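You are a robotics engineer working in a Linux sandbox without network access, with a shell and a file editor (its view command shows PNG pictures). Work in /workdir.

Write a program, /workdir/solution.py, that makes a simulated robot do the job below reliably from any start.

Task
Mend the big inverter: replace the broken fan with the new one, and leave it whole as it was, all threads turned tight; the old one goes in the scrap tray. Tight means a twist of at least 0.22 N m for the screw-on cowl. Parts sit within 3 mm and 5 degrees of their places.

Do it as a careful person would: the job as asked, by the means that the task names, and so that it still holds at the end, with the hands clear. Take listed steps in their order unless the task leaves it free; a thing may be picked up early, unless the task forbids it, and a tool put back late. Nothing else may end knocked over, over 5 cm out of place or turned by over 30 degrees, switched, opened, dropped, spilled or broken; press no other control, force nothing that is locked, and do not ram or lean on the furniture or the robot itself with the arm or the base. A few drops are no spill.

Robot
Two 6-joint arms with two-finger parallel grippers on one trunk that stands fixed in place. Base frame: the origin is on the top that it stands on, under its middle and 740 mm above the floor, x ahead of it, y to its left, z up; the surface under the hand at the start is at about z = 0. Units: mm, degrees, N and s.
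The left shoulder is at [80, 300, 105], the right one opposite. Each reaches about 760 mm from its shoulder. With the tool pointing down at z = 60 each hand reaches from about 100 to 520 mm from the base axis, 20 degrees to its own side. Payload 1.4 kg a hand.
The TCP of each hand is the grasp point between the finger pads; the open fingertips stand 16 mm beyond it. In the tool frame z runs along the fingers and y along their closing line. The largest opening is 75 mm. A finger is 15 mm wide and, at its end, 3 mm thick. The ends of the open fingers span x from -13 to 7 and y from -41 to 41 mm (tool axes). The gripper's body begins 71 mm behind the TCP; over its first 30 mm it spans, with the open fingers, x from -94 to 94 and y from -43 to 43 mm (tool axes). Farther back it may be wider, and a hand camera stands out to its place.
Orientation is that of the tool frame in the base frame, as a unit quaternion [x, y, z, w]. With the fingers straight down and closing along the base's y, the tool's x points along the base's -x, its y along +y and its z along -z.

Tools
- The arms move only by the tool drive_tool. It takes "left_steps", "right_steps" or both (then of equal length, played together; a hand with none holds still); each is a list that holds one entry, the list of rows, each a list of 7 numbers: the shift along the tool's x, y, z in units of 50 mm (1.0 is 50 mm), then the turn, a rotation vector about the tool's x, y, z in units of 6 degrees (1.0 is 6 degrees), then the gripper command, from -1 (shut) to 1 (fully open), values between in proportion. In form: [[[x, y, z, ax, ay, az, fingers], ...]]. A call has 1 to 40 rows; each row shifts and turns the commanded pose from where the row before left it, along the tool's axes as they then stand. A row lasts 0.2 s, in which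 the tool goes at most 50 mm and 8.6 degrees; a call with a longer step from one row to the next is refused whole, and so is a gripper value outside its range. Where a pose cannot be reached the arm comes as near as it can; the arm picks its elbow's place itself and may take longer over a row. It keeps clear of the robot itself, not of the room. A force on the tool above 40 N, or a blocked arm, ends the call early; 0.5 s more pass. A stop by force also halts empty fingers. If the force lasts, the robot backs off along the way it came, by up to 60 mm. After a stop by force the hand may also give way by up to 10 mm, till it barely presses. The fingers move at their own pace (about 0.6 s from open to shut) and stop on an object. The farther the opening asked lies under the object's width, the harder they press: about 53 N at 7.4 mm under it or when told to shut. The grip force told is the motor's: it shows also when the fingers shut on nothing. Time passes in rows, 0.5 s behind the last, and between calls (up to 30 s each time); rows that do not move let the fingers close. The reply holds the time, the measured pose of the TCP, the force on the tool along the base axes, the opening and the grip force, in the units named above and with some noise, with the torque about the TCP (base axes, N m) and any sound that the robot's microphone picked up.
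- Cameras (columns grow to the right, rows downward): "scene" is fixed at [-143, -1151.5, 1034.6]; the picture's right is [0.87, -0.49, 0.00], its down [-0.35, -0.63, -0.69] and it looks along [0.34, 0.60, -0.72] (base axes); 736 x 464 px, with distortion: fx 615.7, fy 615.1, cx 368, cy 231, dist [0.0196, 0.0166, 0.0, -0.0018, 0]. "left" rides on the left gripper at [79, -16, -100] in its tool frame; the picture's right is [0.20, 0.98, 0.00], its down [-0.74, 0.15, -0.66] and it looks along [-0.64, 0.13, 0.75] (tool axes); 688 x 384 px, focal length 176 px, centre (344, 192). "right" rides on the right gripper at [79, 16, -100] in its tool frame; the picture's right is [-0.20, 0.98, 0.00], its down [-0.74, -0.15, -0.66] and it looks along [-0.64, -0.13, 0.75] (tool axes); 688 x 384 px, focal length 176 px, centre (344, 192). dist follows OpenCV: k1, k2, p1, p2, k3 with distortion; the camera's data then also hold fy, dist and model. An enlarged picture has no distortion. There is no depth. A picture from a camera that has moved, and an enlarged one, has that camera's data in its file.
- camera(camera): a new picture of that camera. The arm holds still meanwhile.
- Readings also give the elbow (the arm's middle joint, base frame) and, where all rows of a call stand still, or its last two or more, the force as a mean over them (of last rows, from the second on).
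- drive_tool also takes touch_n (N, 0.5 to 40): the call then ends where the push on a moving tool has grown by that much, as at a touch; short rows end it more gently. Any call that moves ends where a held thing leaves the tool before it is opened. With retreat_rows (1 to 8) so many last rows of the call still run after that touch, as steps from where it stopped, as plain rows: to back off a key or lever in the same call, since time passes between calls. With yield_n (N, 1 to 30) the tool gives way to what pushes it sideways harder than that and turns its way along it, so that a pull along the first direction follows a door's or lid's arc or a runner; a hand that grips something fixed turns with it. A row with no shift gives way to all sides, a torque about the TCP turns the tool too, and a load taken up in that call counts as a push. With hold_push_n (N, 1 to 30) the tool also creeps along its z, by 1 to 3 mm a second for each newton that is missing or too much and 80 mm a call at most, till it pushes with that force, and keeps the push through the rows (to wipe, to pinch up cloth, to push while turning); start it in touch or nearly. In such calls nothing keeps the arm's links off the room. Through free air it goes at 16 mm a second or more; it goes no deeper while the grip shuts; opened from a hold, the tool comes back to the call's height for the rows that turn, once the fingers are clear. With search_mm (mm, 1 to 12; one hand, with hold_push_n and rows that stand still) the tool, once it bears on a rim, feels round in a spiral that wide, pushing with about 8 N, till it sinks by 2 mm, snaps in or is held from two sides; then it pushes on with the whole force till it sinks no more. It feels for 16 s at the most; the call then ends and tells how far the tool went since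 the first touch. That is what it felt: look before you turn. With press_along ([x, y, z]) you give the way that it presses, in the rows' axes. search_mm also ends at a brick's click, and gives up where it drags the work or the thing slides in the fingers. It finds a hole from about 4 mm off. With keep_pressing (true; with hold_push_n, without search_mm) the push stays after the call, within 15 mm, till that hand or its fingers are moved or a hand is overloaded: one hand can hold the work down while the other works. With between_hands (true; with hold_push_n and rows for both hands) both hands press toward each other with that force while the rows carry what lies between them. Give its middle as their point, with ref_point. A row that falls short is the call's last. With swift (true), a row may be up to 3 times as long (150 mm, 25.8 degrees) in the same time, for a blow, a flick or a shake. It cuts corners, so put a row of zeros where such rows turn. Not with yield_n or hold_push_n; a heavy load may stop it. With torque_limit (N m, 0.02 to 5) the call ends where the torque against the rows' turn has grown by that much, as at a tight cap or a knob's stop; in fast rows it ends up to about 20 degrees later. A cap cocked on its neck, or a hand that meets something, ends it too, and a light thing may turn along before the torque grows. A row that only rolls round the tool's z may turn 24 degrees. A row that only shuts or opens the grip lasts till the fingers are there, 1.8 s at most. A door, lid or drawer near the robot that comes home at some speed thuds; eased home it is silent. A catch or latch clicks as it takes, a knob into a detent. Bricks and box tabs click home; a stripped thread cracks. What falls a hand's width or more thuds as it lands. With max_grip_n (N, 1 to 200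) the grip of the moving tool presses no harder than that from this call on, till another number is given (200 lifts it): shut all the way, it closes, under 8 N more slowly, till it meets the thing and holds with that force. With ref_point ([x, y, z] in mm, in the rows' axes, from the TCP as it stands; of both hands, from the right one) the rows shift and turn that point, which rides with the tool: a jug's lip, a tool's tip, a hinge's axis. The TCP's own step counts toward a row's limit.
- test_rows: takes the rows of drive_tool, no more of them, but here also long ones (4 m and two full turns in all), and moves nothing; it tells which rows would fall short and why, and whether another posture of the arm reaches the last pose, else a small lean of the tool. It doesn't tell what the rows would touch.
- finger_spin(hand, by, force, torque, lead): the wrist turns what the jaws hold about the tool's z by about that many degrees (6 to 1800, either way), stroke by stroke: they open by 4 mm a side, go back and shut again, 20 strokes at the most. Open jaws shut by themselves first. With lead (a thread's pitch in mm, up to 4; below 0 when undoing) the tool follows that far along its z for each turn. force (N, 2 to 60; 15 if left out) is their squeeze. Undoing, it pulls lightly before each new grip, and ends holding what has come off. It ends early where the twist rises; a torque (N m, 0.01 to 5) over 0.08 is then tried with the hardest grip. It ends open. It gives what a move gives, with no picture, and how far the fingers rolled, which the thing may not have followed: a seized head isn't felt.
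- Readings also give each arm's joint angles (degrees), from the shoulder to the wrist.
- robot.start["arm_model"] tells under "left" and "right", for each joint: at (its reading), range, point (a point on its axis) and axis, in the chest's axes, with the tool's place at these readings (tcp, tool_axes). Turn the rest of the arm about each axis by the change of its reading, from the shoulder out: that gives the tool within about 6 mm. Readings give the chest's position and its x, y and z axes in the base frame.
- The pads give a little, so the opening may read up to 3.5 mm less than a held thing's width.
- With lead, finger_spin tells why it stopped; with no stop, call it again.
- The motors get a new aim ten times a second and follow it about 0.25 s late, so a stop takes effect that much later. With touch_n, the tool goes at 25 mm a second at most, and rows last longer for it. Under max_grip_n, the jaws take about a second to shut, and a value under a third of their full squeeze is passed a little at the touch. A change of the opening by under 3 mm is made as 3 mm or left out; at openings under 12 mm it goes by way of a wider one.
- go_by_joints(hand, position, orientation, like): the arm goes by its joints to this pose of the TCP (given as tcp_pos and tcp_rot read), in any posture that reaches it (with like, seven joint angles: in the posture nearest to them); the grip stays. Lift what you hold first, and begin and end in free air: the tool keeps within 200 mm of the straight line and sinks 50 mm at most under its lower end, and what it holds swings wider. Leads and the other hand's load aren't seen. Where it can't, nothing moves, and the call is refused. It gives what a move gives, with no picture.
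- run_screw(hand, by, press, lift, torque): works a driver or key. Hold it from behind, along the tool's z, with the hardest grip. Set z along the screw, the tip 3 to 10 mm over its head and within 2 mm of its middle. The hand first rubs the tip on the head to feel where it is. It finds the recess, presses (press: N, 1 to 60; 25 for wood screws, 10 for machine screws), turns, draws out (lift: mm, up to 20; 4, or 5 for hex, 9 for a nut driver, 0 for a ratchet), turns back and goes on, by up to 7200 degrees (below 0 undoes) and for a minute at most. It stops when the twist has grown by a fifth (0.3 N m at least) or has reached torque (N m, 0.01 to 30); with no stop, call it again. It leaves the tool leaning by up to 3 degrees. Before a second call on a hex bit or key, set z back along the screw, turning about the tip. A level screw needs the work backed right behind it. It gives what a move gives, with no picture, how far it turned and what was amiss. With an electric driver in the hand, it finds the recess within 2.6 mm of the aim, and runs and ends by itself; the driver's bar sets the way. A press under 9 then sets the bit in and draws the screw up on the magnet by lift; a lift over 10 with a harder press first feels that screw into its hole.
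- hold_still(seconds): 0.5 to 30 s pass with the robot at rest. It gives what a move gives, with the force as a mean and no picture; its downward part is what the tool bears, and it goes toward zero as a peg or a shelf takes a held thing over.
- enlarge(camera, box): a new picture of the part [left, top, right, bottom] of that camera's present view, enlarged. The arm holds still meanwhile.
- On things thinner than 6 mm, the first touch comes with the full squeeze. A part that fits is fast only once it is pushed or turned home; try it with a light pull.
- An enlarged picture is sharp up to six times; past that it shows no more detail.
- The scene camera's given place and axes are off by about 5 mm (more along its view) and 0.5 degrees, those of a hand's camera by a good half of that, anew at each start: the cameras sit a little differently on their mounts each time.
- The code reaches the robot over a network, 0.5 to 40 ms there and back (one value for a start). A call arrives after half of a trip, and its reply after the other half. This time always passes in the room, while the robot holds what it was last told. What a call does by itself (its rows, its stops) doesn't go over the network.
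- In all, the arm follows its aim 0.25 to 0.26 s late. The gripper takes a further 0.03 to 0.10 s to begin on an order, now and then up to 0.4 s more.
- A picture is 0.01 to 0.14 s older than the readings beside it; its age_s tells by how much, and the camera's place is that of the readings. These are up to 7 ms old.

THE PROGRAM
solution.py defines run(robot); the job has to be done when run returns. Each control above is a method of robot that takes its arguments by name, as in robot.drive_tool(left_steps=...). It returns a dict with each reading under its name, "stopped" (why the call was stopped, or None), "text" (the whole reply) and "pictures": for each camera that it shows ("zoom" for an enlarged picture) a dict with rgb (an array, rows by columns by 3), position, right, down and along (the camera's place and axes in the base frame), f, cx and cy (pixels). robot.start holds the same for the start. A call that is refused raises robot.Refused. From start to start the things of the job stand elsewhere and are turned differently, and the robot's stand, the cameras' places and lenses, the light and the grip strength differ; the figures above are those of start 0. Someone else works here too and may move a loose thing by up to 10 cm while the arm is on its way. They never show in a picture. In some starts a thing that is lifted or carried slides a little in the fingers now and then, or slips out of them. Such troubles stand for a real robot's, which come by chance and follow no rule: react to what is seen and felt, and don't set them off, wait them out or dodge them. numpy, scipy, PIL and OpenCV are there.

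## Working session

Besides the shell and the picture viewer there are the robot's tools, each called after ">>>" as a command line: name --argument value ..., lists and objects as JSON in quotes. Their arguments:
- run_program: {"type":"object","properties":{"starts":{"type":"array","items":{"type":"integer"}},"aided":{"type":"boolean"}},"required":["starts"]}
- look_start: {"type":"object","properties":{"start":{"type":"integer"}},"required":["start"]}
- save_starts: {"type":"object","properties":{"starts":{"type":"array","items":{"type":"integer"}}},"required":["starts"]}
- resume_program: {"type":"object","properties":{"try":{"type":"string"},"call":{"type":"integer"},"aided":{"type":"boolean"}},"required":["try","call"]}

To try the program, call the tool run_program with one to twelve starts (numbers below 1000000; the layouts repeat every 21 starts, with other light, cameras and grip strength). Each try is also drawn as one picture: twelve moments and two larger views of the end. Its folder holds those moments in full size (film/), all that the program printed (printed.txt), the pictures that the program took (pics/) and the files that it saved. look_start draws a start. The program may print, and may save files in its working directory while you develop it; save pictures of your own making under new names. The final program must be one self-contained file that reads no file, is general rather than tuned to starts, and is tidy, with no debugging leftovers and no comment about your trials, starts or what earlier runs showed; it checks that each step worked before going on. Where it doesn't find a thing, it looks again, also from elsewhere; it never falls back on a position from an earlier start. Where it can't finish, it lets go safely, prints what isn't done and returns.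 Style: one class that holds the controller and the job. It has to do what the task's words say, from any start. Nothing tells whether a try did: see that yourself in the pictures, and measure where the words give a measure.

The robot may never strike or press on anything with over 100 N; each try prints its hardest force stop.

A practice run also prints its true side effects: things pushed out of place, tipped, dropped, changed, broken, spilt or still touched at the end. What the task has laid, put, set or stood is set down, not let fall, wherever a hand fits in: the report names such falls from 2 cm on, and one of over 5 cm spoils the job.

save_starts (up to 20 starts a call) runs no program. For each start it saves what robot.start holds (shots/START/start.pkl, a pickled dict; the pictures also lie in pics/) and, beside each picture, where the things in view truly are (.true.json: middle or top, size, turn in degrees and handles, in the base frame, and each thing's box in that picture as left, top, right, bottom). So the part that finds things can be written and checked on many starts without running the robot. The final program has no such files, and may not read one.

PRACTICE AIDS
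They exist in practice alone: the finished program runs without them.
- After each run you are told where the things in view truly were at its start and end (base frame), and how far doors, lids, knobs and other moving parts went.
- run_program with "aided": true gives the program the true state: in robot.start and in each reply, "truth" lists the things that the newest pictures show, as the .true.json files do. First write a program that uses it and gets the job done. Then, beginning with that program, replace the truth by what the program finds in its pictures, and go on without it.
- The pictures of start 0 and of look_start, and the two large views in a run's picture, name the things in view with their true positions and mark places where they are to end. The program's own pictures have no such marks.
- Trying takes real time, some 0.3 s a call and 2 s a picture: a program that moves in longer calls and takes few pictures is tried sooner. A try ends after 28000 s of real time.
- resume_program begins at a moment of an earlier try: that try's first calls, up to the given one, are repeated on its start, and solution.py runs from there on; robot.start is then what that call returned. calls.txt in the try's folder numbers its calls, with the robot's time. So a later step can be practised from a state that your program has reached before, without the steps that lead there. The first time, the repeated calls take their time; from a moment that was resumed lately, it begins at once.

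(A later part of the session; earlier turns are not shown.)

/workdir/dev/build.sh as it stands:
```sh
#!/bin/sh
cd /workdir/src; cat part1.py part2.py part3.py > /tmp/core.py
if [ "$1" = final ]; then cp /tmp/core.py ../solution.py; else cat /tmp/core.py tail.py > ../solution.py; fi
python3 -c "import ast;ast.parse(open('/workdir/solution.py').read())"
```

```bash
cd /workdir; sed -n 1,480p src/part3.py
```

```text
def grip_pose(model, yaw, tilt):
    """The tool in a thing's frame: pads on its handle, fingers tilted about their closing line."""
    return upright(0, 0, model.hold, yaw) @ turn(-tilt * Y) @ FLIP @ shift(0, 0, -10)


PLAY = np.array([0.16, 0, 0, 0, 0.12, 0.1])
PITCH = 3.0
STROKE_TILT = 20
TWIST = 0.55
HAND = np.vstack([grid((-94, -60, -30, 0, 30, 60, 94), (-43, 0, 43), (-71,)), grid((-94, 104), (-43, 0, 43), (-105,)),
                  grid((-38, -15, 5), (-25, 0, 25), (-20,)), grid((-62, -30, 5), (-45, 0, 45), (-45,)),
                  grid((-100, 10), (-50, 50), (-170, -230))])
ZONE = ((60, 530), (-800, 800))
ON_BENCH, AT_NECK, IN_HAND = (5, 5, 3, 0.5, 0.5, 5), (4, 4, 0.7, 0.25, 0.25, 3), (3, 3, 3, 3, 3, 3)
LOOSE = (20, 20, 20, 6, 6, 10)


class Setback(Exception):
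    """A step did not go as meant; it may be tried again."""


class Mender:
    """Finds the parts, moves the arms and does the job."""

    def __init__(self, robot):
        self.robot = robot
        self.poses = {}
        self.avoided = []
        self.main = None
        self.turned = 0.0
        self.filter_yaw = None
        self.arms = [self.new_arm(name, side) for name, side in (("left", 1), ("right", -1))]
        self.take_readings(robot.start)

    # Readings and the arms' own errors

    def new_arm(self, name, side):
        start = self.robot.start
        build = arm_lengths(start["arm_model"][name], np.array(start["chest position"]))
        reading = frame(start[f"{name}_tcp_pos"], Rotation.from_quat(start[f"{name}_tcp_rot"]).as_matrix())
        arm = Record(name=name, side=side, build=build, first=reading, command=reading, fingers=1.0,
                     joints=backward(build, reading)[0], lag=np.zeros(6), errors=np.zeros(15), calibrated=False,
                     mount=np.linalg.inv(reading) @ camera_pose(start["pictures"][name]), load=None, held=None)
        home = self.post(arm, 0)
        arm.room = solid(np.vstack([placed(home, np.vstack([HAND, grid([0], (-45, 45), [17])])),
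                                    drum([60], (0, 380), middle=build.base).corners]))
        return arm

    def take_readings(self, reply):
        for arm in self.arms:
            if f"{arm.name}_tcp_pos" in reply:
                axes = Rotation.from_quat(reply[f"{arm.name}_tcp_rot"]).as_matrix()
                arm.reading = frame(reply[f"{arm.name}_tcp_pos"], axes)
                joints = backward(arm.build, arm.reading)[0]
                arm.lag, arm.joints = np.clip(arm.lag + joints - arm.joints, -PLAY, PLAY), joints
                arm.opening, arm.torque = reply[f"{arm.name}_opening"], reply[f"{arm.name}_ft_torque"][2]

    def call(self, control, **arguments):
        try:
            reply = getattr(self.robot, control)(**arguments)
        except self.robot.Refused as refusal:
            raise Setback(f"{control} was refused: {refusal}") from refusal
        self.take_readings(reply)
        return reply

    @staticmethod
    def true_tool(arm, joints, errors):
        """Errors are six joint offsets, a shift of the base, and a shift and a turn of the camera."""
        return shift(*errors[6:9]) @ forward(arm.build, joints + errors[:6])

    def tool(self, arm):
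        return self.true_tool(arm, arm.joints - arm.lag, arm.errors)[0]

    @staticmethod
    def joints_for(arm, tools):
        return backward(arm.build, shift(*-arm.errors[6:9]) @ tools) - arm.errors[:6] + arm.lag

    @staticmethod
    def leeway(arm, joints):
        return np.minimum(joints - arm.build.limits[:, 0], arm.build.limits[:, 1] - joints).min(-1)

    @staticmethod
    def bearing(arm, pose):
        x, y, _ = pose[:3, 3] - arm.build.base
        return np.degrees(np.arctan2(y, x))

    # Room to move

    def obstacles(self, arm, but=()):
        """All that the hand must not meet: things, the shelf, the mast, both arms and a wall by the idle arm."""
        fixed = [solid([(x, y, z) for y in (-1000, 1000) for x, z in ((535, 0), (535, 75), (700, 380), (700, 0))]),
                 drum([50], (0, 90)), drum([32], (0, 700)), drum([52], (0, 150), middle=arm.build.base)]
        fixed += [other.room for other in self.arms if other is not arm]
        if self.main is not None:
            fixed.append(block((-200, 700), -self.main.side * np.array([420, 600]), (0, 700)))
        return [(np.eye(4), body) for body in fixed] + [
            (pose, part) for name, pose in self.poses.items() if name not in but for part in MODELS[name].solids]

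    @staticmethod
    def clearance(points, obstacles):
        """The least distance from the obstacles of each set of points."""
        return np.min([((points - pose[:3, 3]) @ (pose[:3, :3] @ body.planes[:, :3].T) + body.planes[:, 3]).max(-1).min(-1)
                       for pose, body in obstacles], axis=0)

    def post(self, arm, bearing):
        """A high pose near the arm's base, from which its camera overlooks the bench."""
        return upright(*arm.build.base[:2], 0, bearing) @ shift(215, 0, 215) @ turn(-22 * Y) @ FLIP

    def within_reach(self, arm, tool):
        """The joints for a pose in free air, with the fingers tilted outward as far as the wrist needs."""
        axis = turn(self.bearing(arm, tool) * Z)[:3, 1]
        joints = self.joints_for(arm, np.array([nudged(tool, np.r_[0, 0, 0, -tilt * axis]) for tilt in range(60)]))
        fits = self.leeway(arm, joints) > 2.5
        if not fits.any():
            raise Setback(f"a pose is beyond the {arm.name} arm")
        return joints[fits.argmax()]

    def column(self, arm, tool, height):
        """The joints on the way straight up from a pose to a height."""
        rise = max(height - tool[2, 3], 0)
        return np.array([self.within_reach(arm, shift(0, 0, dz) @ tool) for dz in np.linspace(0, rise, int(rise / 15) + 2)])

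    # Moving

    def drive(self, arm, joints, pace=25.0, rests=0, **options):
        """Go through rows of joint angles, at most pace mm in a row of the robot's."""
        rows = []
        for goal in forward(arm.build, joints):
            step = gap(arm.command, goal)
            count = int(max(length(step[:3]) / pace, length(step[3:]) / 7)) + 1
            for _ in range(count):
                axes = arm.command[:3, :3].T
                rows.append([*(axes @ step[:3] / count / 50).tolist(), *(axes @ step[3:] / count / 6).tolist(), arm.fingers])
                arm.command = nudged(arm.command, step / count)
        rows += [[0.0] * 6 + [arm.fingers]] * rests
        for first in range(0, len(rows), 40):
            reply = self.call("drive_tool", **{f"{arm.name}_steps": [rows[first:first + 40]]}, **options)
            if reply["stopped"]:
                break
        miss = gap(arm.reading, arm.command)
        if reply["stopped"] or "hold_push_n" in options or length(miss[:3]) > 20 or length(miss[3:]) > 8:
            arm.command = arm.reading
        if reply["stopped"] and not {"touch_n", "torque_limit"} & set(options):
            raise Setback(f"the {arm.name} hand met something: {reply['stopped']}")
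        return reply

    def stay(self, arm, rests=0, **options):
        return self.drive(arm, backward(arm.build, arm.command), rests=rests, **options)

    def glide(self, arm, tool, pace=25.0, **options):
        joints = self.joints_for(arm, tool)
        if self.leeway(arm, joints)[0] < 0.8:
            raise Setback(f"a pose is beyond the {arm.name} arm")
        return self.drive(arm, joints, pace, **options)

    def settle(self, arm, tool, tolerance=0.6, tries=5):
        """Work off what the soft joints leave between the tool and a pose in free air."""
        for _ in range(tries):
            miss = gap(self.tool(arm), tool)
            if length(miss[:3] * (1, 1, 0.6)) < tolerance and length(miss[3:]) < 1.2 * tolerance:
                return
            arm.command = arm.reading
            self.glide(arm, tool, 8)

    def travel(self, arm, goal):
        """Go up, across at the lowest height that is clear, and down to the goal."""
        start = self.tool(arm)
        points = [HAND] + [placed(np.eye(4), finger.corners) for finger in finger_solids(75 if arm.load is None else arm.opening)]
        if arm.load:
            points += [placed(arm.held, part.corners) for part in MODELS[arm.load].solids]
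        points, obstacles = np.vstack(points), self.obstacles(arm, [arm.load])
        for height in np.arange(max(start[2, 3], goal[2, 3]), 290, 8):
            ends = [self.within_reach(arm, shift(0, 0, height - pose[2, 3]) @ pose) for pose in (start, goal)]
            across = np.linspace(*ends, int(abs(ends[1] - ends[0]).max() / 3) + 2)
            swept = placed(self.true_tool(arm, across, arm.errors), points)
            if min(self.clearance(swept, obstacles).min(), swept[..., 2].min()) > 8:
                break
        else:
            raise Setback(f"no clear way for the {arm.name} hand")
        if height > start[2, 3] + 2:
            self.drive(arm, self.column(arm, start, height)[1:])
        self.drive(arm, across[::-2][::-1], 30)
        end = self.true_tool(arm, self.within_reach(arm, goal), arm.errors)[0]
        if height > goal[2, 3] + 2:
            self.settle(arm, self.true_tool(arm, ends[1], arm.errors)[0], 5, 2)
            self.drive(arm, self.column(arm, goal, height)[-2::-1], 15)
        self.settle(arm, end, 2.5, 3)
        if length(gap(self.tool(arm), end)[:3]) > 12:
            raise Setback(f"the {arm.name} hand fell short")

    def lower(self, arm, tool, beyond=0.0, touch=5):
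        """Go down to a pose, or so far beyond it, until something is in the way; gives the height left."""
        for _ in range(4):
            before = self.tool(arm)[2, 3]
            stopped = self.glide(arm, shift(0, 0, -beyond) @ tool, 3, touch_n=touch)["stopped"]
            if not stopped or before - self.tool(arm)[2, 3] < 1.5 or self.tool(arm)[2, 3] < tool[2, 3] + 1:
                break
        return self.tool(arm)[2, 3] - tool[2, 3]

    def press(self, arm, force, rests=5):
        down = self.tool(arm)[:3, :3].T @ -Z
        return self.stay(arm, rests, hold_push_n=force, press_along=down.tolist())

    def set_fingers(self, arm, opening):
        arm.fingers = float(np.clip(opening / 37.5 - 1, -1, 1))
        self.stay(arm)

    def park(self, arm):
        home = self.post(arm, 0)
        if length(gap(self.tool(arm), home)[:3]) > 30:
            self.travel(arm, home)

    def use(self, arm):
        for other in self.arms:
            if other is not arm:
                self.park(other)

    # Seeing

    def snapshot(self, arm, middle=None, radius=None):
        """A picture of a hand's camera (the scene's for no arm), enlarged about a ball if one is given."""
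        name = arm.name if arm else "scene"
        if middle is None:
            picture = self.call("camera", camera=name)["pictures"][name]
        else:
            whole = self.robot.start["pictures"][name]
            eye = self.tool(arm) @ nudged(arm.mount, arm.errors[9:]) if arm else camera_pose(whole)
            view, size = view_of(whole, eye), np.array(whole["rgb"].shape[1::-1])
            half = size / 2 * np.clip(2 * radius * pixels_per_mm(view, middle) / size[1], 1 / 6, 0.99)
            centre = np.clip(project(view, middle), half, size - half)
            box = np.r_[centre - half, centre + half].astype(int).tolist()
            picture = self.call("enlarge", camera=name, box=box)["pictures"]["zoom"]
        if arm is None:
            return view_of(picture, camera_pose(picture))
        reading = frame(arm.reading[:3, 3], camera_pose(picture)[:3, :3] @ arm.mount[:3, :3].T)
        joints = backward(arm.build, reading)[0] - arm.lag
        view = view_of(picture, self.true_tool(arm, joints, arm.errors)[0] @ nudged(arm.mount, arm.errors[9:]))
        view.joints = joints
        return view

    def covers(self, arm, name):
        """The bodies that may hide a thing from a camera."""
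        poses = {other: pose for other, pose in self.poses.items() if other != name}
        fingers = []
        if arm:
            fingers = [(self.tool(arm), finger, 1.5) for finger in finger_solids(arm.opening)]
            if arm.load not in (None, name):
                poses[arm.load] = self.tool(arm) @ arm.held
        return fingers + [(pose, part, 1.0 if arm and other == arm.load else -0.5)
                          for other, pose in poses.items() for part in MODELS[other].solids]

    def examine(self, arm, view, name, guess, spread, half=12, heights=(0,), swing=None):
        """Recognise a thing that stands about as guessed; of its like turns, give that nearest to the guess."""
        model = MODELS[name]
        step = 190 / model.radius
        turns = np.arange(0, model.likeness, step) if swing is None else around(swing, step)
        offsets = grid(around(half, 2), around(half, 2), heights)
        pose = recognise(view, model, [guess @ turn(angle * Z) for angle in turns], offsets, spread, self.covers(arm, name))
        if pose is None:
            return None
        return pose @ turn(model.period * round(wrapped(heading(guess) - heading(pose)) / model.period) * Z)

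    def look(self, arm, name, heights=(0,)):
        """Measure a thing where it is thought to stand; tells whether it is there."""
        model, known = MODELS[name], self.poses[name]
        guess = upright(*known[:3, 3], heading(known))
        view = self.snapshot(arm, guess[:3, 3] + model.top * Z, model.radius + 22)
        if name == "inverter":
            pose = self.examine(arm, view, name, shift(0, 0, -guess[2, 3]) @ guess, AT_NECK, 8, swing=6)
        else:
            pose = self.examine(arm, view, name, guess, ON_BENCH, heights=heights)
        if pose is not None:
            self.poses[name] = pose
        return pose is not None

    def scan(self, arm, name, heights, last):
        """Look for a thing in one camera's whole view, and check the likeliest places in enlarged pictures."""
        model, view, places = MODELS[name], self.snapshot(arm), []
        others = [(pose, part) for other, pose in self.poses.items() for part in MODELS[other].solids]
        for height in heights:
            for place, contrast in zip(*blobs(view, model, height, *ZONE)):
                middle = (place + model.top * Z)[None]
                if not hidden(view.pose[:3, 3], middle, self.covers(arm, name))[0] and (
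                        name in ("cowl", "old fan") or not others or self.clearance(middle, others) > 15):
                    nearness = 0 if last is None else np.exp(-length(place[:2] - last[:2, 3]) / 150)
                    places.append((contrast * (1 + 2 * nearness), place))
        for _, place in sorted(places, key=lambda entry: -entry[0])[:3]:
            view = self.snapshot(arm, place + model.top * Z, model.radius + 45)
            guess = upright(*place, 0 if last is None else heading(last))
            spread = ON_BENCH if arm is None or arm.calibrated else LOOSE
            pose = self.examine(arm, view, name, guess, spread, 26, (0,) if spread is ON_BENCH else (-14, 0, 14))
            if pose is not None:
                if spread is LOOSE:
                    eye = view.pose[:3, 3]
                    middle = pose[:3, 3] + model.top * Z
                    middle = eye + (middle - eye) * (place[2] + model.top - eye[2]) / (middle[2] - eye[2])
                    pose = upright(*middle[:2], place[2], heading(pose))
                self.poses[name] = pose
                return True
        return False

    def search(self, name, heights=(0,)):
        """Find a thing anew: with the cameras as they stand, then from other places."""
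        last = self.poses.pop(name, None)
        arms = sorted(self.arms, key=lambda arm: arm is not self.main)
        if any(self.scan(arm, name, heights, last) for arm in [arms[0], None, arms[1]]):
            return
        for bearing in (45, -45, 0, 80):
            for arm in arms:
                if bearing >= 0 or arm is self.main:
                    self.use(arm)
                    self.travel(arm, self.post(arm, -arm.side * bearing))
                    if self.scan(arm, name, heights, last):
                        return
            if self.scan(None, name, heights, last):
                return
        if last is not None:
            self.poses[name] = last
        raise Setback(f"the {name} was not found")

    def see_fingertips(self, arm):
        """Where the fingertips appear in the tool frame, by the camera's stated mount; None against a dark ground."""
        view = self.snapshot(arm, placed(self.tool(arm), 4 * Z[None])[0], 40)
        view.pose = arm.mount
        edges, offsets = finger_edges(arm.opening, np.sign(arm.mount[1, 3])), grid(*[around(11, 1)] * 3)
        scores = match(view, slope_fields(view, 3), np.eye(4), edges, offsets)
        pose, share, _ = fit(view, shift(*offsets[scores.argmax()]), edges, (5, 5, 5, 0.3, 0.3, 0.3), reach=1)
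        return placed(pose, 10 * Z[None])[0] if share > 0.65 else None

    def calibrate(self, arm, name):
        """Learn the arm's errors by viewing a thing that stands level at a known height from several sides."""
        model, sights, tips = MODELS[name], [], None
        self.use(arm)
        self.set_fingers(arm, 75)
        for x, y, z, swing, tilt in ((-25, 0, 68, 0, 20), (0, 0, 42, 50, 20), (0, 0, 42, -50, 20), (-40, 45, 50, -15, 20),
                                     (15, -30, 40, 10, 20), (0, 0, 45, 30, 28), (-20, 0, 55, -30, 15), (0, 20, 45, 60, 15)):
            known = self.poses[name]
            spot = upright(*known[:3, 3], self.bearing(arm, known)) @ upright(x, y, model.height + z, swing)
            try:
                self.travel(arm, spot @ turn(-tilt * Y) @ FLIP)
            except Setback:
                continue
            if tips is None:
                tips = self.see_fingertips(arm)
            half = (40, 20, 14)[min(len(sights), 2)]
            view = self.snapshot(arm, known[:3, 3] + model.top * Z, model.radius + 10 + half)
            pose = self.examine(arm, view, name, known, LOOSE, half, around(half / 3, 7))
            if pose is not None:
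                sights.append((view.joints, np.linalg.inv(view.pose) @ pose @ shift(0, 0, model.top)))
                misses = self.solve_errors(arm, name, sights, tips)
                if len(sights) >= 5 and tips is not None:
                    break
        if len(sights) < 3 or np.median(length(misses[:, :3])) > 2.5:
            arm.errors = np.zeros(15)
            raise Setback(f"the {name} was not seen well enough to calibrate the {arm.name} arm")
        arm.calibrated = True

    def solve_errors(self, arm, name, sights, tips):
        model, known = MODELS[name], self.poses[name]
        joints, seen = (np.array(part) for part in zip(*sights))
        first = backward(arm.build, arm.first)
        noise = np.repeat((0.5, 0.25) if name == "cowl" else (0.8, 0.8), 3)

        def misses(values):
            mark = upright(*values[15:17], known[2, 3] + model.top, values[17])
            poses = self.true_tool(arm, joints, values) @ nudged(arm.mount, values[9:15]) @ seen
            steps = np.array([gap(mark, pose @ turn(model.likeness * round(
                wrapped(values[17] - heading(pose)) / model.likeness) * Z)) for pose in poses])
            return steps

        def residuals(values):
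            scaled = (misses(values) / noise).ravel()
            drift = self.true_tool(arm, first, values)[0, :3, 3] - arm.first[:3, 3]
            parts = [scaled / (1 + scaled ** 2 / 6) ** 0.25, drift / 6, values[:6] / (0.7, 0.7, 0.7, 4, 4, 4),
                     values[9:12] / 5, values[12:15] / 0.3]
            if tips is not None:
                moved = nudged(arm.mount, values[9:15]) @ np.linalg.inv(arm.mount)
                parts.append((placed(moved, tips[None])[0] - 10 * Z) / 0.5)
            return np.concatenate(parts)

        latest = self.true_tool(arm, joints[-1], arm.errors)[0] @ nudged(arm.mount, arm.errors[9:]) @ seen[-1]
        values = least_squares(residuals, np.r_[arm.errors, latest[:2, 3], heading(latest)]).x
        arm.errors = values[:15]
        self.poses[name] = upright(*values[15:17], known[2, 3], values[17])
        return misses(values)

    def check_load(self, arm):
        """Make sure that the thing is still in the hand, and measure how it sits there."""
        name, model = arm.load, MODELS[arm.load]
        self.stay(arm)
        if arm.opening < 5:
            self.poses[name], arm.load = self.tool(arm) @ arm.held, None
            self.search(name, (0, 88))
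            raise Setback(f"the {name} slipped out of the hand")
        tool = self.tool(arm)
        view = self.snapshot(arm, placed(tool @ arm.held, model.top * Z[None])[0], model.radius + 18)
        guesses = [tool @ shift(0, 0, 10) @ turn(angle * Y) @ shift(0, 0, -10) @ arm.held for angle in around(20, 5)]
        offsets = grid(around(8, 2), [0], around(8, 2)) @ tool[:3, :3].T
        pose = recognise(view, Record(**{**vars(model), "bar": None}), guesses, offsets, IN_HAND, self.covers(arm, name))
        if pose is not None:
            arm.held = np.linalg.inv(tool) @ pose

    # Choosing grips and places

    def strain(self, arm, name, tools):
        """A cost for each tool pose: infinite where it, or the lift from it, is beyond the arm."""
        joints = self.joints_for(arm, tools)
        lifted = self.joints_for(arm, shift(0, 0, MODELS[name].rise) @ tools)
        leeway = np.minimum(self.leeway(arm, joints), self.leeway(arm, lifted))
        costs = 0.1 * abs(joints[:, 5]) + 0.3 * abs(joints[:, 4] - 90) + 2 * np.maximum(9 - leeway, 0)
        return np.where(leeway > 3, costs, np.inf).reshape(tools.shape[:-2])

    def choose(self, arm, name, goals, source=None, accept=None):
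        """The best grip (a new one at source, else the one held) and the index of a goal for it, or None."""
        model, obstacles = MODELS[name], self.obstacles(arm, [name])
        if source is None:
            grips, costs = np.linalg.inv(arm.held)[None], np.zeros(1)
        else:
            ways = grid(model.grips, (-15, 0, 10, 20, 30))
            grips = np.array([grip_pose(model, *way) for way in ways])
            endwise = (ways[:, 0] % 180 == 90) * (model.widths[1] > model.widths[0])
            costs = self.strain(arm, name, source @ grips) + 0.4 * abs(ways[:, 1] - 12) + 6 * endwise
            costs[self.clearance(placed(source @ grips, HAND), obstacles) < 5] = np.inf
        poses = np.array([pose for pose, _ in goals])
        costs = costs + self.strain(arm, name, poses[:, None] @ grips) + np.array([[cost] for _, cost in goals])
        refused = set()
        for flat in np.argsort(costs, axis=None)[:3000]:
            goal, grip = np.unravel_index(flat, costs.shape)
            if np.isinf(costs[goal, grip]):
                break
            if goal not in refused and self.clearance(placed(poses[goal] @ grips[grip], HAND), obstacles) > 5:
                if accept is None or accept(poses[goal]):
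                    return grips[grip], goal
                refused.add(goal)
        return None

    def free_spots(self, name):
        """Places on the bench, each with its cost, where a thing has room around it."""
        neck, radius = self.poses["inverter"][:3, 3], 1.25 * MODELS[name].radius
        spots = grid(np.arange(130, 480, 25), neck[1] + around(450, 25), [2])
        others = [pose[:3, 3] for other, pose in self.poses.items() if other not in (name, "inverter")]
        spare = self.clearance(spots[:, None], self.obstacles(self.main, [name])) - radius
        spare = np.minimum(spare, np.min([length(spots[:, :2] - p[:2]) for p in others + self.avoided], axis=0) - 75 - radius / 2)
        away = length(spots[:, :2] - neck[:2])
        costs = 0.08 * away + 0.5 * np.maximum(45 - spare, 0)
        usable = (spare > 8) & (self.main.side * (spots[:, 1] - neck[1]) < 280)
        return [(upright(*spot[:2], 0, yaw), cost) for spot, cost in zip(spots[usable], costs[usable])
                for yaw in range(0, 360, 30)]

    def plan(self, name, goals):
        """The arm and grip that take a thing to one of the goals, or else to a spot on the bench on the way."""
        source, arms = self.poses[name], sorted(self.arms, key=lambda arm: arm is not self.main)
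        finishers = arms if name == "old fan" else arms[:1]
        for arm in finishers:
            choice = self.choose(arm, name, goals, source)
            if choice:
                return arm, choice[0], None
        spots = [(pose, cost + 0.04 * length(gap(source, pose)[:3])) for pose, cost in self.free_spots(name)]
        for arm in sorted(arms, key=lambda arm: length((source[:3, 3] - arm.build.base)[:2])):
            choice = self.choose(arm, name, spots, source,
                                 lambda spot: any(self.choose(other, name, goals, spot) for other in finishers))
            if choice:
                return arm, choice[0], spots[choice[1]]
        raise Setback(f"no grip on the {name} is within reach")

    # Taking and placing

    def clasp(self, arm, name, grip):
        """Shut the fingers on a thing's handle and check its width."""
        width = MODELS[name].widths[int(abs(grip[0, 1]) > 0.7)]
        self.set_fingers(arm, 0)
        if abs(arm.opening - width) > 3:
            self.set_fingers(arm, width + 24)
            raise Setback(f"the fingers missed the {name}")
        arm.load, arm.held = name, np.linalg.inv(self.tool(arm)) @ self.poses[name]

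    def let_go(self, arm, opening=None):
        self.poses[arm.load], arm.load = self.tool(arm) @ arm.held, None
```

```bash
cd /workdir; sed -n 478,830p src/part3.py; cat src/tail.py
```

```text
    def let_go(self, arm, opening=None):
        self.poses[arm.load], arm.load = self.tool(arm) @ arm.held, None
        self.set_fingers(arm, opening or arm.opening + 16)

    def rise(self, arm, height, pace=10.0):
        tool = self.tool(arm)
        self.drive(arm, self.column(arm, tool, tool[2, 3] + height)[1:], pace)

    def fetch(self, name, goals):
        """Pick a thing up with a grip that suits its goals; gives the spot on the way, if one is needed."""
        model = MODELS[name]
        for _ in range(5):
            known = self.poses[name]
            arm, grip, stop = self.plan(name, goals())
            self.use(arm)
            if not arm.calibrated:
                self.calibrate(arm, name)
                continue
            self.set_fingers(arm, model.widths[int(abs(grip[0, 1]) > 0.7)] + 17)
            self.travel(arm, shift(0, 0, 32) @ known @ grip)
            if not self.look(arm, name):
                self.search(name, (0, 88) if name != "old fan" else (0, 55, 88))
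            elif length(gap(known, self.poses[name])[:3]) < 15 and length(gap(known, self.poses[name])[3:]) < 10:
                break
        else:
            raise Setback(f"the {name} was not where it had been seen")
        target = self.poses[name] @ grip
        self.settle(arm, shift(0, 0, 26) @ target, 2, 2)
        if self.lower(arm, shift(0, 0, 3) @ target, touch=8) > 5:
            self.rise(arm, 25)
            raise Setback(f"the fingers were stopped above the {name}")
        self.settle(arm, target, 1)
        self.clasp(arm, name, grip)
        self.rise(arm, 12, 3)
        self.rise(arm, model.rise - 8)
        self.check_load(arm)
        return stop

    def carry(self, arm, goals, height):
        """Take the load to a height above the best of the goals; gives that goal's index."""
        choice = self.choose(arm, arm.load, goals)
        if choice is None:
            self.set_down(arm, self.free_spots(arm.load))
            raise Setback("the grip did not suit the goal")
        self.travel(arm, shift(0, 0, height) @ goals[choice[1]][0] @ choice[0])
        self.check_load(arm)
        return choice[1]

    def put(self, arm, place):
        """Lower the load till it stands, let go, and see that it is there."""
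        name = arm.load
        target = place @ np.linalg.inv(arm.held)
        self.settle(arm, shift(0, 0, self.tool(arm)[2, 3] - target[2, 3]) @ target, 2, 3)
        if self.lower(arm, target, 12) > 9:
            self.avoided.append(place[:3, 3])
            self.rise(arm, 25)
            raise Setback(f"something is in the way of the {name}")
        self.let_go(arm)
        self.poses[name] = place
        self.rise(arm, 35)
        if not self.look(arm, name):
            self.search(name)

    def set_down(self, arm, spots):
        choice = self.choose(arm, arm.load, spots)
        if choice is None:
            raise Setback(f"no room to set the {arm.load} down")
        self.put(arm, spots[self.carry(arm, spots[choice[1]:][:1], 25) + choice[1]][0])

    def holder(self, name):
        return next((arm for arm in self.arms if arm.load == name), None)

    def take(self, name, goals):
        """Get a thing into a hand that can bring it to its goals, by way of the bench if need be."""
        for _ in range(3):
            stop = None if self.holder(name) else self.fetch(name, goals)
            if stop is None:
                return self.holder(name)
            self.set_down(self.holder(name), [stop] + [(pose, cost + 50) for pose, cost in self.free_spots(name)])
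        raise Setback(f"the {name} could not be brought within reach")

    def at_neck(self, name):
        """A thing's pose in the inverter's frame, if it is over the neck."""
        pose = np.linalg.inv(self.poses["inverter"]) @ self.poses[name]
        return pose if length(pose[:2, 3]) < 15 and pose[2, 3] > 40 else None

    def seats(self, name, yaws):
        return [(self.poses["inverter"] @ upright(0, 0, MODELS[name].rest, yaw), cost) for yaw, cost in yaws]

    def insert(self, name, yaws):
        """Bring a thing over the neck, line it up by sight and lower it to where it comes to rest."""
        model = MODELS[name]
        arm = self.take(name, lambda: self.seats(name, yaws))
        yaw = yaws[self.carry(arm, self.seats(name, yaws), model.seat + model.rise - model.rest + 2)]

        def target():
            return self.seats(name, [yaw])[0][0] @ np.linalg.inv(arm.held)

        for attempt in range(7):
            if not self.look(arm, "inverter") and attempt == 0:
                self.refind_inverter(arm)
            aside = upright(0, 0, 0, 72 * attempt)[:3, 0] * (1.1 if attempt > 1 else 0)
            above = model.entry - model.rest
            self.settle(arm, shift(0, 0, above + 12) @ target(), 1.5, 3)
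            self.settle(arm, shift(*aside[:2], above + 4) @ target(), 0.45, 7)
            if self.lower(arm, shift(*aside) @ target(), 4, 4) < 3.5:
                return arm
            self.glide(arm, shift(0, 0, above + 14) @ target(), 4)
            self.check_load(arm)
        self.set_down(arm, self.free_spots(name))
        raise Setback(f"the {name} did not go in")

    def refind_inverter(self, arm):
        """Find the inverter's neck from a wider view, after it has been moved."""
        known = self.poses["inverter"]
        view = self.snapshot(arm)
        pose = self.examine(arm, view, "inverter", known, ON_BENCH, 110, swing=30)
        if pose is None:
            raise Setback("the inverter was not seen")
        self.poses["inverter"] = pose
        if length(gap(known, pose)[:3]) > 10:
            raise Setback("the inverter has been moved")

    # The cowl's thread

    def grip_cowl(self, way):
        """Grip the cowl's bar, by its sides or its ends, at the start of a stroke; way 1 undoes, -1 tightens."""
        arm, model = self.main, MODELS["cowl"]
        known = self.poses["cowl"]
        swing = way * (heading(known) - self.bearing(arm, known))
        yaw = way * ((swing + 55) % 90 - 55 - swing)
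        grip = grip_pose(model, 90 * round(yaw / 90), STROKE_TILT)
        target = shift(0, 0, 2) @ known @ grip
        self.set_fingers(arm, 75)
        if length(gap(self.tool(arm), target)[:3]) < 15:
            self.drive(arm, np.linspace(arm.joints, self.joints_for(arm, target)[0], 14)[1:])
            self.settle(arm, target, 2.5, 2)
        else:
            self.travel(arm, shift(0, 0, 30) @ target)
        if not self.look(arm, "cowl", (-3, 0, 3)) or length(gap(known, self.poses["cowl"])[3:]) > 20:
            self.rise(arm, 40)
            self.search("cowl", (88,))
            raise Setback("the cowl was not where it had been")
        target = self.poses["cowl"] @ grip
        if self.tool(arm)[2, 3] > target[2, 3] + 10:
            self.settle(arm, shift(0, 0, 26) @ target, 2, 2)
            self.lower(arm, shift(0, 0, 3) @ target, touch=8)
        self.settle(arm, target, 0.9)
        self.clasp(arm, "cowl", grip)

    def twist(self, angle, step=6.0, **options):
        """Turn the gripped cowl along its thread; gives the reply."""
        arm = self.main
        before, start = self.tool(arm) @ arm.held, self.true_tool(arm, backward(arm.build, arm.command) - arm.lag, arm.errors)[0]
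        axis = frame(self.poses["cowl"][:3, 3])
        angles = np.linspace(0, angle, int(abs(angle) / step) + 2)[1:]
        tools = np.array([axis @ upright(0, 0, PITCH * a / 360, a) @ np.linalg.inv(axis) @ start for a in angles])
        reply = self.drive(arm, self.joints_for(arm, tools), **options)
        done = wrapped(heading(self.tool(arm) @ arm.held) - heading(before))
        self.turned += done
        self.poses["cowl"] = axis @ upright(0, 0, PITCH * done / 360, heading(self.tool(arm) @ arm.held))
        return reply

    def stroke_left(self, way):
        """The angle from the hand's present turn to the end of a stroke."""
        return wrapped(self.bearing(self.main, self.poses["cowl"]) + way * 46 - heading(self.tool(self.main) @ FLIP))

    def open_hand(self):
        self.main.load = None
        self.set_fingers(self.main, 75)

    def unscrew(self):
        """Undo the cowl by quarter turns until a light pull lifts it."""
        arm = self.main
        for _ in range(20):
            self.grip_cowl(1)
            self.twist(self.stroke_left(1))
            if self.turned > 620:
                tool = self.tool(arm)
                if not self.glide(arm, shift(0, 0, 14) @ tool, 2, touch_n=9)["stopped"] and self.tool(arm)[2, 3] > tool[2, 3] + 7:
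                    self.rise(arm, 28)
                    self.check_load(arm)
                    return
                self.settle(arm, tool, 1.5, 1)
            self.open_hand()
        raise Setback("the cowl did not come off")

    def screw_on(self):
        """Do the cowl up by quarter turns, pressing lightly, till the twist rises, and then tighten it."""
        arm, idle = self.main, []
        for _ in range(18):
            if arm.load is None:
                self.grip_cowl(-1)
            down = (self.tool(arm)[:3, :3].T @ -Z).tolist()
            if not idle:
                self.press(arm, 6)
            reply = self.twist(self.stroke_left(-1), 5, torque_limit=0.3, hold_push_n=5, press_along=down)
            idle.append(arm.torque)
            self.press(arm, 1, 4)
            if (reply["stopped"] or idle[-1] > np.median(idle) + 0.25) and self.tighten(min(np.median(idle), 0.3)):
                self.open_hand()
                return
            self.open_hand()
        raise Setback("the cowl's thread did not take")

    def tighten(self, idle):
        """Turn on in small steps till the twist is well over that of free turning; False if the cowl goes along."""
        for _ in range(9):
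            self.twist(-2, rests=3)
            if self.main.torque > idle + TWIST:
                return True
        return False

    # The job

    def survey(self):
        for arm in self.arms:
            if arm.reading[2, 3] < 200:
                self.drive(arm, self.column(arm, self.tool(arm), 215)[1:], 15)
        for arm in self.arms:
            self.park(arm)
        self.search("cowl", (MODELS["cowl"].seat,))
        cowl = self.poses["cowl"] = upright(*self.poses["cowl"][:2, 3], MODELS["cowl"].seat, heading(self.poses["cowl"]))
        arm = self.main = min(self.arms, key=lambda arm: length((cowl[:3, 3] - arm.build.base)[:2]))
        self.calibrate(arm, "cowl")
        self.travel(arm, upright(*self.poses["cowl"][:2, 3], 215, self.bearing(arm, cowl)) @ turn(-20 * Y) @ FLIP)
        guess = upright(*self.poses["cowl"][:2, 3], 0, 0)
        pose = self.examine(arm, self.snapshot(arm), "inverter", guess, AT_NECK, 2)
        if pose is None:
            raise Setback("the inverter was not seen under its cowl")
        self.poses["inverter"] = pose
        for name in ("tray", "new fan"):
            self.search(name)

    def set_aside(self, name):
        self.set_down(self.take(name, lambda: self.free_spots(name)), self.free_spots(name))

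    def remove_cowl(self):
        if self.holder("cowl") is None and self.at_neck("cowl") is not None:
            self.unscrew()
        if self.holder("cowl") or self.poses["cowl"][2, 3] > 10:
            self.set_aside("cowl")

    def remove_filter(self):
        if "filter" not in self.poses:
            self.inspect("filter")
            self.filter_yaw = heading(self.at_neck("filter"))
        if self.holder("filter") or self.poses["filter"][2, 3] > 10:
            self.set_aside("filter")

    def inspect(self, name):
        """Look at the inverter and at a thing that should sit in it; gives that thing's pose in the inverter."""
        arm, model = self.main, MODELS[name]
        seat = self.poses["inverter"] @ shift(0, 0, model.seat)
        self.poses.setdefault(name, seat)
        for swing in (0, 40, -40):
            self.travel(arm, upright(*seat[:2, 3], max(model.seat + model.height + 38, 150), self.bearing(arm, seat) + swing)
                        @ turn(-12 * Y) @ FLIP)
            if name != "cowl" and not self.look(arm, "inverter"):
                self.refind_inverter(arm)
            if self.look(arm, name, (0, 4)):
                return self.at_neck(name)
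        raise Setback(f"the {name} was not seen in the inverter")

    def tray_places(self):
        return [(self.poses["tray"] @ upright(x, y, 4, yaw), 0.5 * np.hypot(x, y))
                for x, y, yaw in grid((-16, 0, 16), (-7, 0, 7), range(0, 360, 30))]

    def scrap_old_fan(self):
        if "old fan" not in self.poses:
            self.inspect("old fan")
        if self.holder("old fan") or not self.in_tray():
            arm = self.take("old fan", self.tray_places)
            for _ in range(3):
                known, index = self.poses["tray"], self.carry(arm, self.tray_places(), 45)
                if not self.look(arm, "tray"):
                    self.search("tray")
                elif length(gap(known, self.poses["tray"])[:3]) < 15:
                    self.put(arm, self.tray_places()[index][0])
                    break
        if self.holder("old fan") or not self.in_tray():
            raise Setback("the old fan is not in the tray")

    def in_tray(self):
        place = (np.linalg.inv(self.poses["tray"]) @ self.poses["old fan"])[:3, 3]
        return (abs(place) < (40, 30, 12)).all()

    def check_seat(self, name):
        pose = self.inspect(name)
        if pose is None or length(pose[:2, 3]) > 2.5 or abs(pose[2, 3] - MODELS[name].seat) > 2 or lean(pose) > 3:
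            raise Setback(f"the {name} does not sit in its place")

    def fit_new_fan(self):
        arm = self.insert("new fan", [(0, 0), (180, 0)])
        for force in (15, 22, 30):
            if "snap" in self.press(arm, force, 8)["text"]:
                break
        self.press(arm, 1, 8)
        self.let_go(arm)
        self.rise(arm, 40)
        self.check_seat("new fan")

    def fit_filter(self):
        arm = self.insert("filter", [(self.filter_yaw + yaw, 30 * (yaw != 0)) for yaw in range(0, 360, 60)])
        self.let_go(arm)
        self.rise(arm, 30)
        self.check_seat("filter")

    def fit_cowl(self):
        if self.holder("cowl") or self.at_neck("cowl") is None:
            arm = self.insert("cowl", [(yaw, 0) for yaw in range(0, 360, 15)])
            self.poses["cowl"] = self.tool(arm) @ arm.held
        self.screw_on()
        self.rise(self.main, 30)
        self.check_seat("cowl")

    def attempt(self, step, tries=6):
        for left in range(tries)[::-1]:
            try:
                return step()
            except Setback as setback:
                print(f"Setback: {setback}.")
                if not left:
                    raise

    def withdraw(self):
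        """Set down whatever is held and take the hands clear."""
        for arm in self.arms:
            try:
                if arm.load:
                    self.attempt(lambda: arm.load and self.set_down(arm, self.free_spots(arm.load)), 3)
                self.park(arm)
            except Setback as setback:
                print(f"The {arm.name} hand stays where it is: {setback}.")

    def run(self):
        steps = [("find the parts", self.survey), ("take the cowl off", self.remove_cowl),
                 ("take the filter out", self.remove_filter), ("scrap the old fan", self.scrap_old_fan),
                 ("fit the new fan", self.fit_new_fan), ("put the filter back", self.fit_filter),
                 ("screw the cowl on tight", self.fit_cowl)]
        try:
            while steps:
                self.attempt(steps[0][1])
                print(f"Done: {steps.pop(0)[0]}.")
        except Setback:
            print("Not done: " + ", ".join(title for title, _ in steps) + ".")
        self.withdraw()


def run(robot):
    Mender(robot).run()


# ---- development logging (not part of the final program)
import pickle, builtins, time, traceback
np.set_printoptions(precision=1, suppress=True, linewidth=200)
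_LOG = open('log.txt', 'w', buffering=1); _S = Record(n=0, depth=0, v=0, truth={}, me=None, t0=time.time())
def _log(*a): builtins.print(f'[{_S.n}]' + ' ' * _S.depth, *a, file=_LOG)
def print(*a): builtins.print(*a); _log('PRINT', *a)
def _fmt(x):
    if isinstance(x, np.ndarray) and x.shape == (4, 4):
        f = x if x[2, 2] > 0 else x @ FLIP
        return f'<{x[0,3]:.1f} {x[1,3]:.1f} {x[2,3]:.1f} y{heading(f):.1f} l{lean(f):.1f}>'
    if isinstance(x, Record): return getattr(x, 'name', 'R')
    if isinstance(x, float): return f'{x:.2f}'
    if isinstance(x, (tuple, list)) and len(x) < 7: return '(' + ' '.join(map(_fmt, x)) + ')'
    if isinstance(x, (str, int, bool, np.bool_)) or x is None: return str(x)
    return '.'
def _trace(name):
    f = getattr(Mender, name)
    def g(self, *a, **k):
        _S.me = self; _log(name, *map(_fmt, a)); _S.depth += 1
        try: r = f(self, *a, **k)
        finally: _S.depth -= 1
        if r is not None: _log(' =', _fmt(r))
        return r
    setattr(Mender, name, g)
for _n in 'travel lower look scan search calibrate check_load plan clasp fetch put set_down insert grip_cowl twist tighten inspect refind_inverter'.split(): _trace(_n)
_call = Mender.call
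def _c(self, control, **k):
    r = _call(self, control, **k); _S.n += 1
    for t in r.get('truth', []): _S.truth[t['name']] = t
    if control == 'drive_tool':
        arm = self.arms[0 if 'left_steps' in k else 1]; h = arm.name
        extra = [l for l in r['text'].split('\n') if not l.startswith(('left', 'right', 'chest', 'time', 'truth', 'stopped in'))]
        _log(f"   d{len(k[h + '_steps'][0])}", _fmt(self.tool(arm)), 'e', gap(arm.command, arm.reading), 'F', r[h + '_force'], 'Tz', arm.torque, 'o', arm.opening, 'STOP ' + r['stopped'][:90] if r['stopped'] else '', extra or '')
    return r
Mender.call = _c
_fit = fit
def fit(view, pose, edges, spread, bodies=(), reach=3.0):
    r = _fit(view, pose, edges, spread, bodies, reach); _S.last = r; return r
_rec = recognise
def recognise(view, model, guesses, offsets, spread, bodies=(), **k):
    name = next(n for n, m in MODELS.items() if m.edges is model.edges); _S.v += 1
    r = _rec(view, model, guesses, offsets, spread, bodies, **k); p, share, count = _S.last
    tn = {'cowl': 'screw-on cowl', 'filter': 'dust filter', 'old fan': 'broken fan', 'tray': 'scrap tray', 'inverter': 'big inverter'}.get(name, name); t = _S.truth.get(tn)
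    _log(f'   v{_S.v}', name, 'OK' if r is not None else 'FAIL', _fmt(p if r is None else r), f'{share:.2f} {count}', 'truth', t and (t['centre'][:2], t['foot_top_z'][0], t['yaw'], t['tilt']))
    v = Record(**{**vars(view), 'rgb': cv2.imencode('.jpg', view.rgb.astype(np.uint8), [cv2.IMWRITE_JPEG_QUALITY, 97])[1]})
    pickle.dump((name, v, guesses, offsets, spread, bodies, r, p, t), open(f'v{_S.v}.pkl', 'wb'))
    return r
_solve = Mender.solve_errors
def _s(self, arm, name, sights, tips):
    r = _solve(self, arm, name, sights, tips); _log('   errors', arm.errors, 'tips', tips, 'rms', np.sqrt((r ** 2).mean(0)).round(2).tolist(), _fmt(self.poses[name])); return r
Mender.solve_errors = _s
_attempt = Mender.attempt
def _a(self, step, tries=6):
    pickle.dump({k: v for k, v in vars(self).items() if k != 'robot'}, open(f'state{_S.n}.pkl', 'wb')); _log('STEP', step.__name__, f'real {time.time() - _S.t0:.0f}s')
    return _attempt(self, step, 3)
Mender.attempt = _a
```

```bash
cd /workdir; dev/build.sh; wc -l solution.py
```

```text
1288 solution.py
```

>>> run_program --starts '[8]' --aided true

```text
start 8: the program ran to its end; ended at 337 s after 274 calls; force stops 0; side effects: none; picture: runs/019_start8/film.png
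truly, at the start (base frame, mm): big inverter middle [243.0, -153.0, 49.0], turned -78.0 degrees; new fan middle [460.0, 61.0, 21.0], turned -74.0 degrees; screw-on cowl middle [252.0, -197.0, 118.0], turned -77.0 degrees; mend scrap top [435.0, -467.0, 4.0], turned -127.0 degrees; scrap tray middle [435.0, -467.0, 15.0], turned -127.0 degrees; leaflet middle [658.0, -163.0, 203.0], turned -92.0 degrees
truly, at the end (base frame, mm): big inverter middle [243.0, -153.0, 49.0], turned -78.0 degrees; dust filter middle [431.0, -125.0, 17.0], turned -91.0 degrees; new fan middle [252.0, -197.0, 76.0], turned -78.0 degrees; screw-on cowl middle [229.0, -422.0, 32.0], turned -121.0 degrees; broken fan middle [437.0, -470.0, 25.0], turned -97.0 degrees; mend scrap top [435.0, -467.0, 4.0], turned -127.0 degrees; scrap tray middle [435.0, -467.0, 15.0], turned -127.0 degrees; leaflet middle [658.0, -163.0, 203.0], turned -92.0 degrees
Done: find the parts.
Done: take the cowl off.
Done: take the filter out.
Done: scrap the old fan.
Setback: the new fan does not sit in its place.
Setback: the fingers missed the new fan.
Setback: the fingers missed the new fan.
Not done: fit the new fan, put the filter back, screw the cowl on tight.
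```

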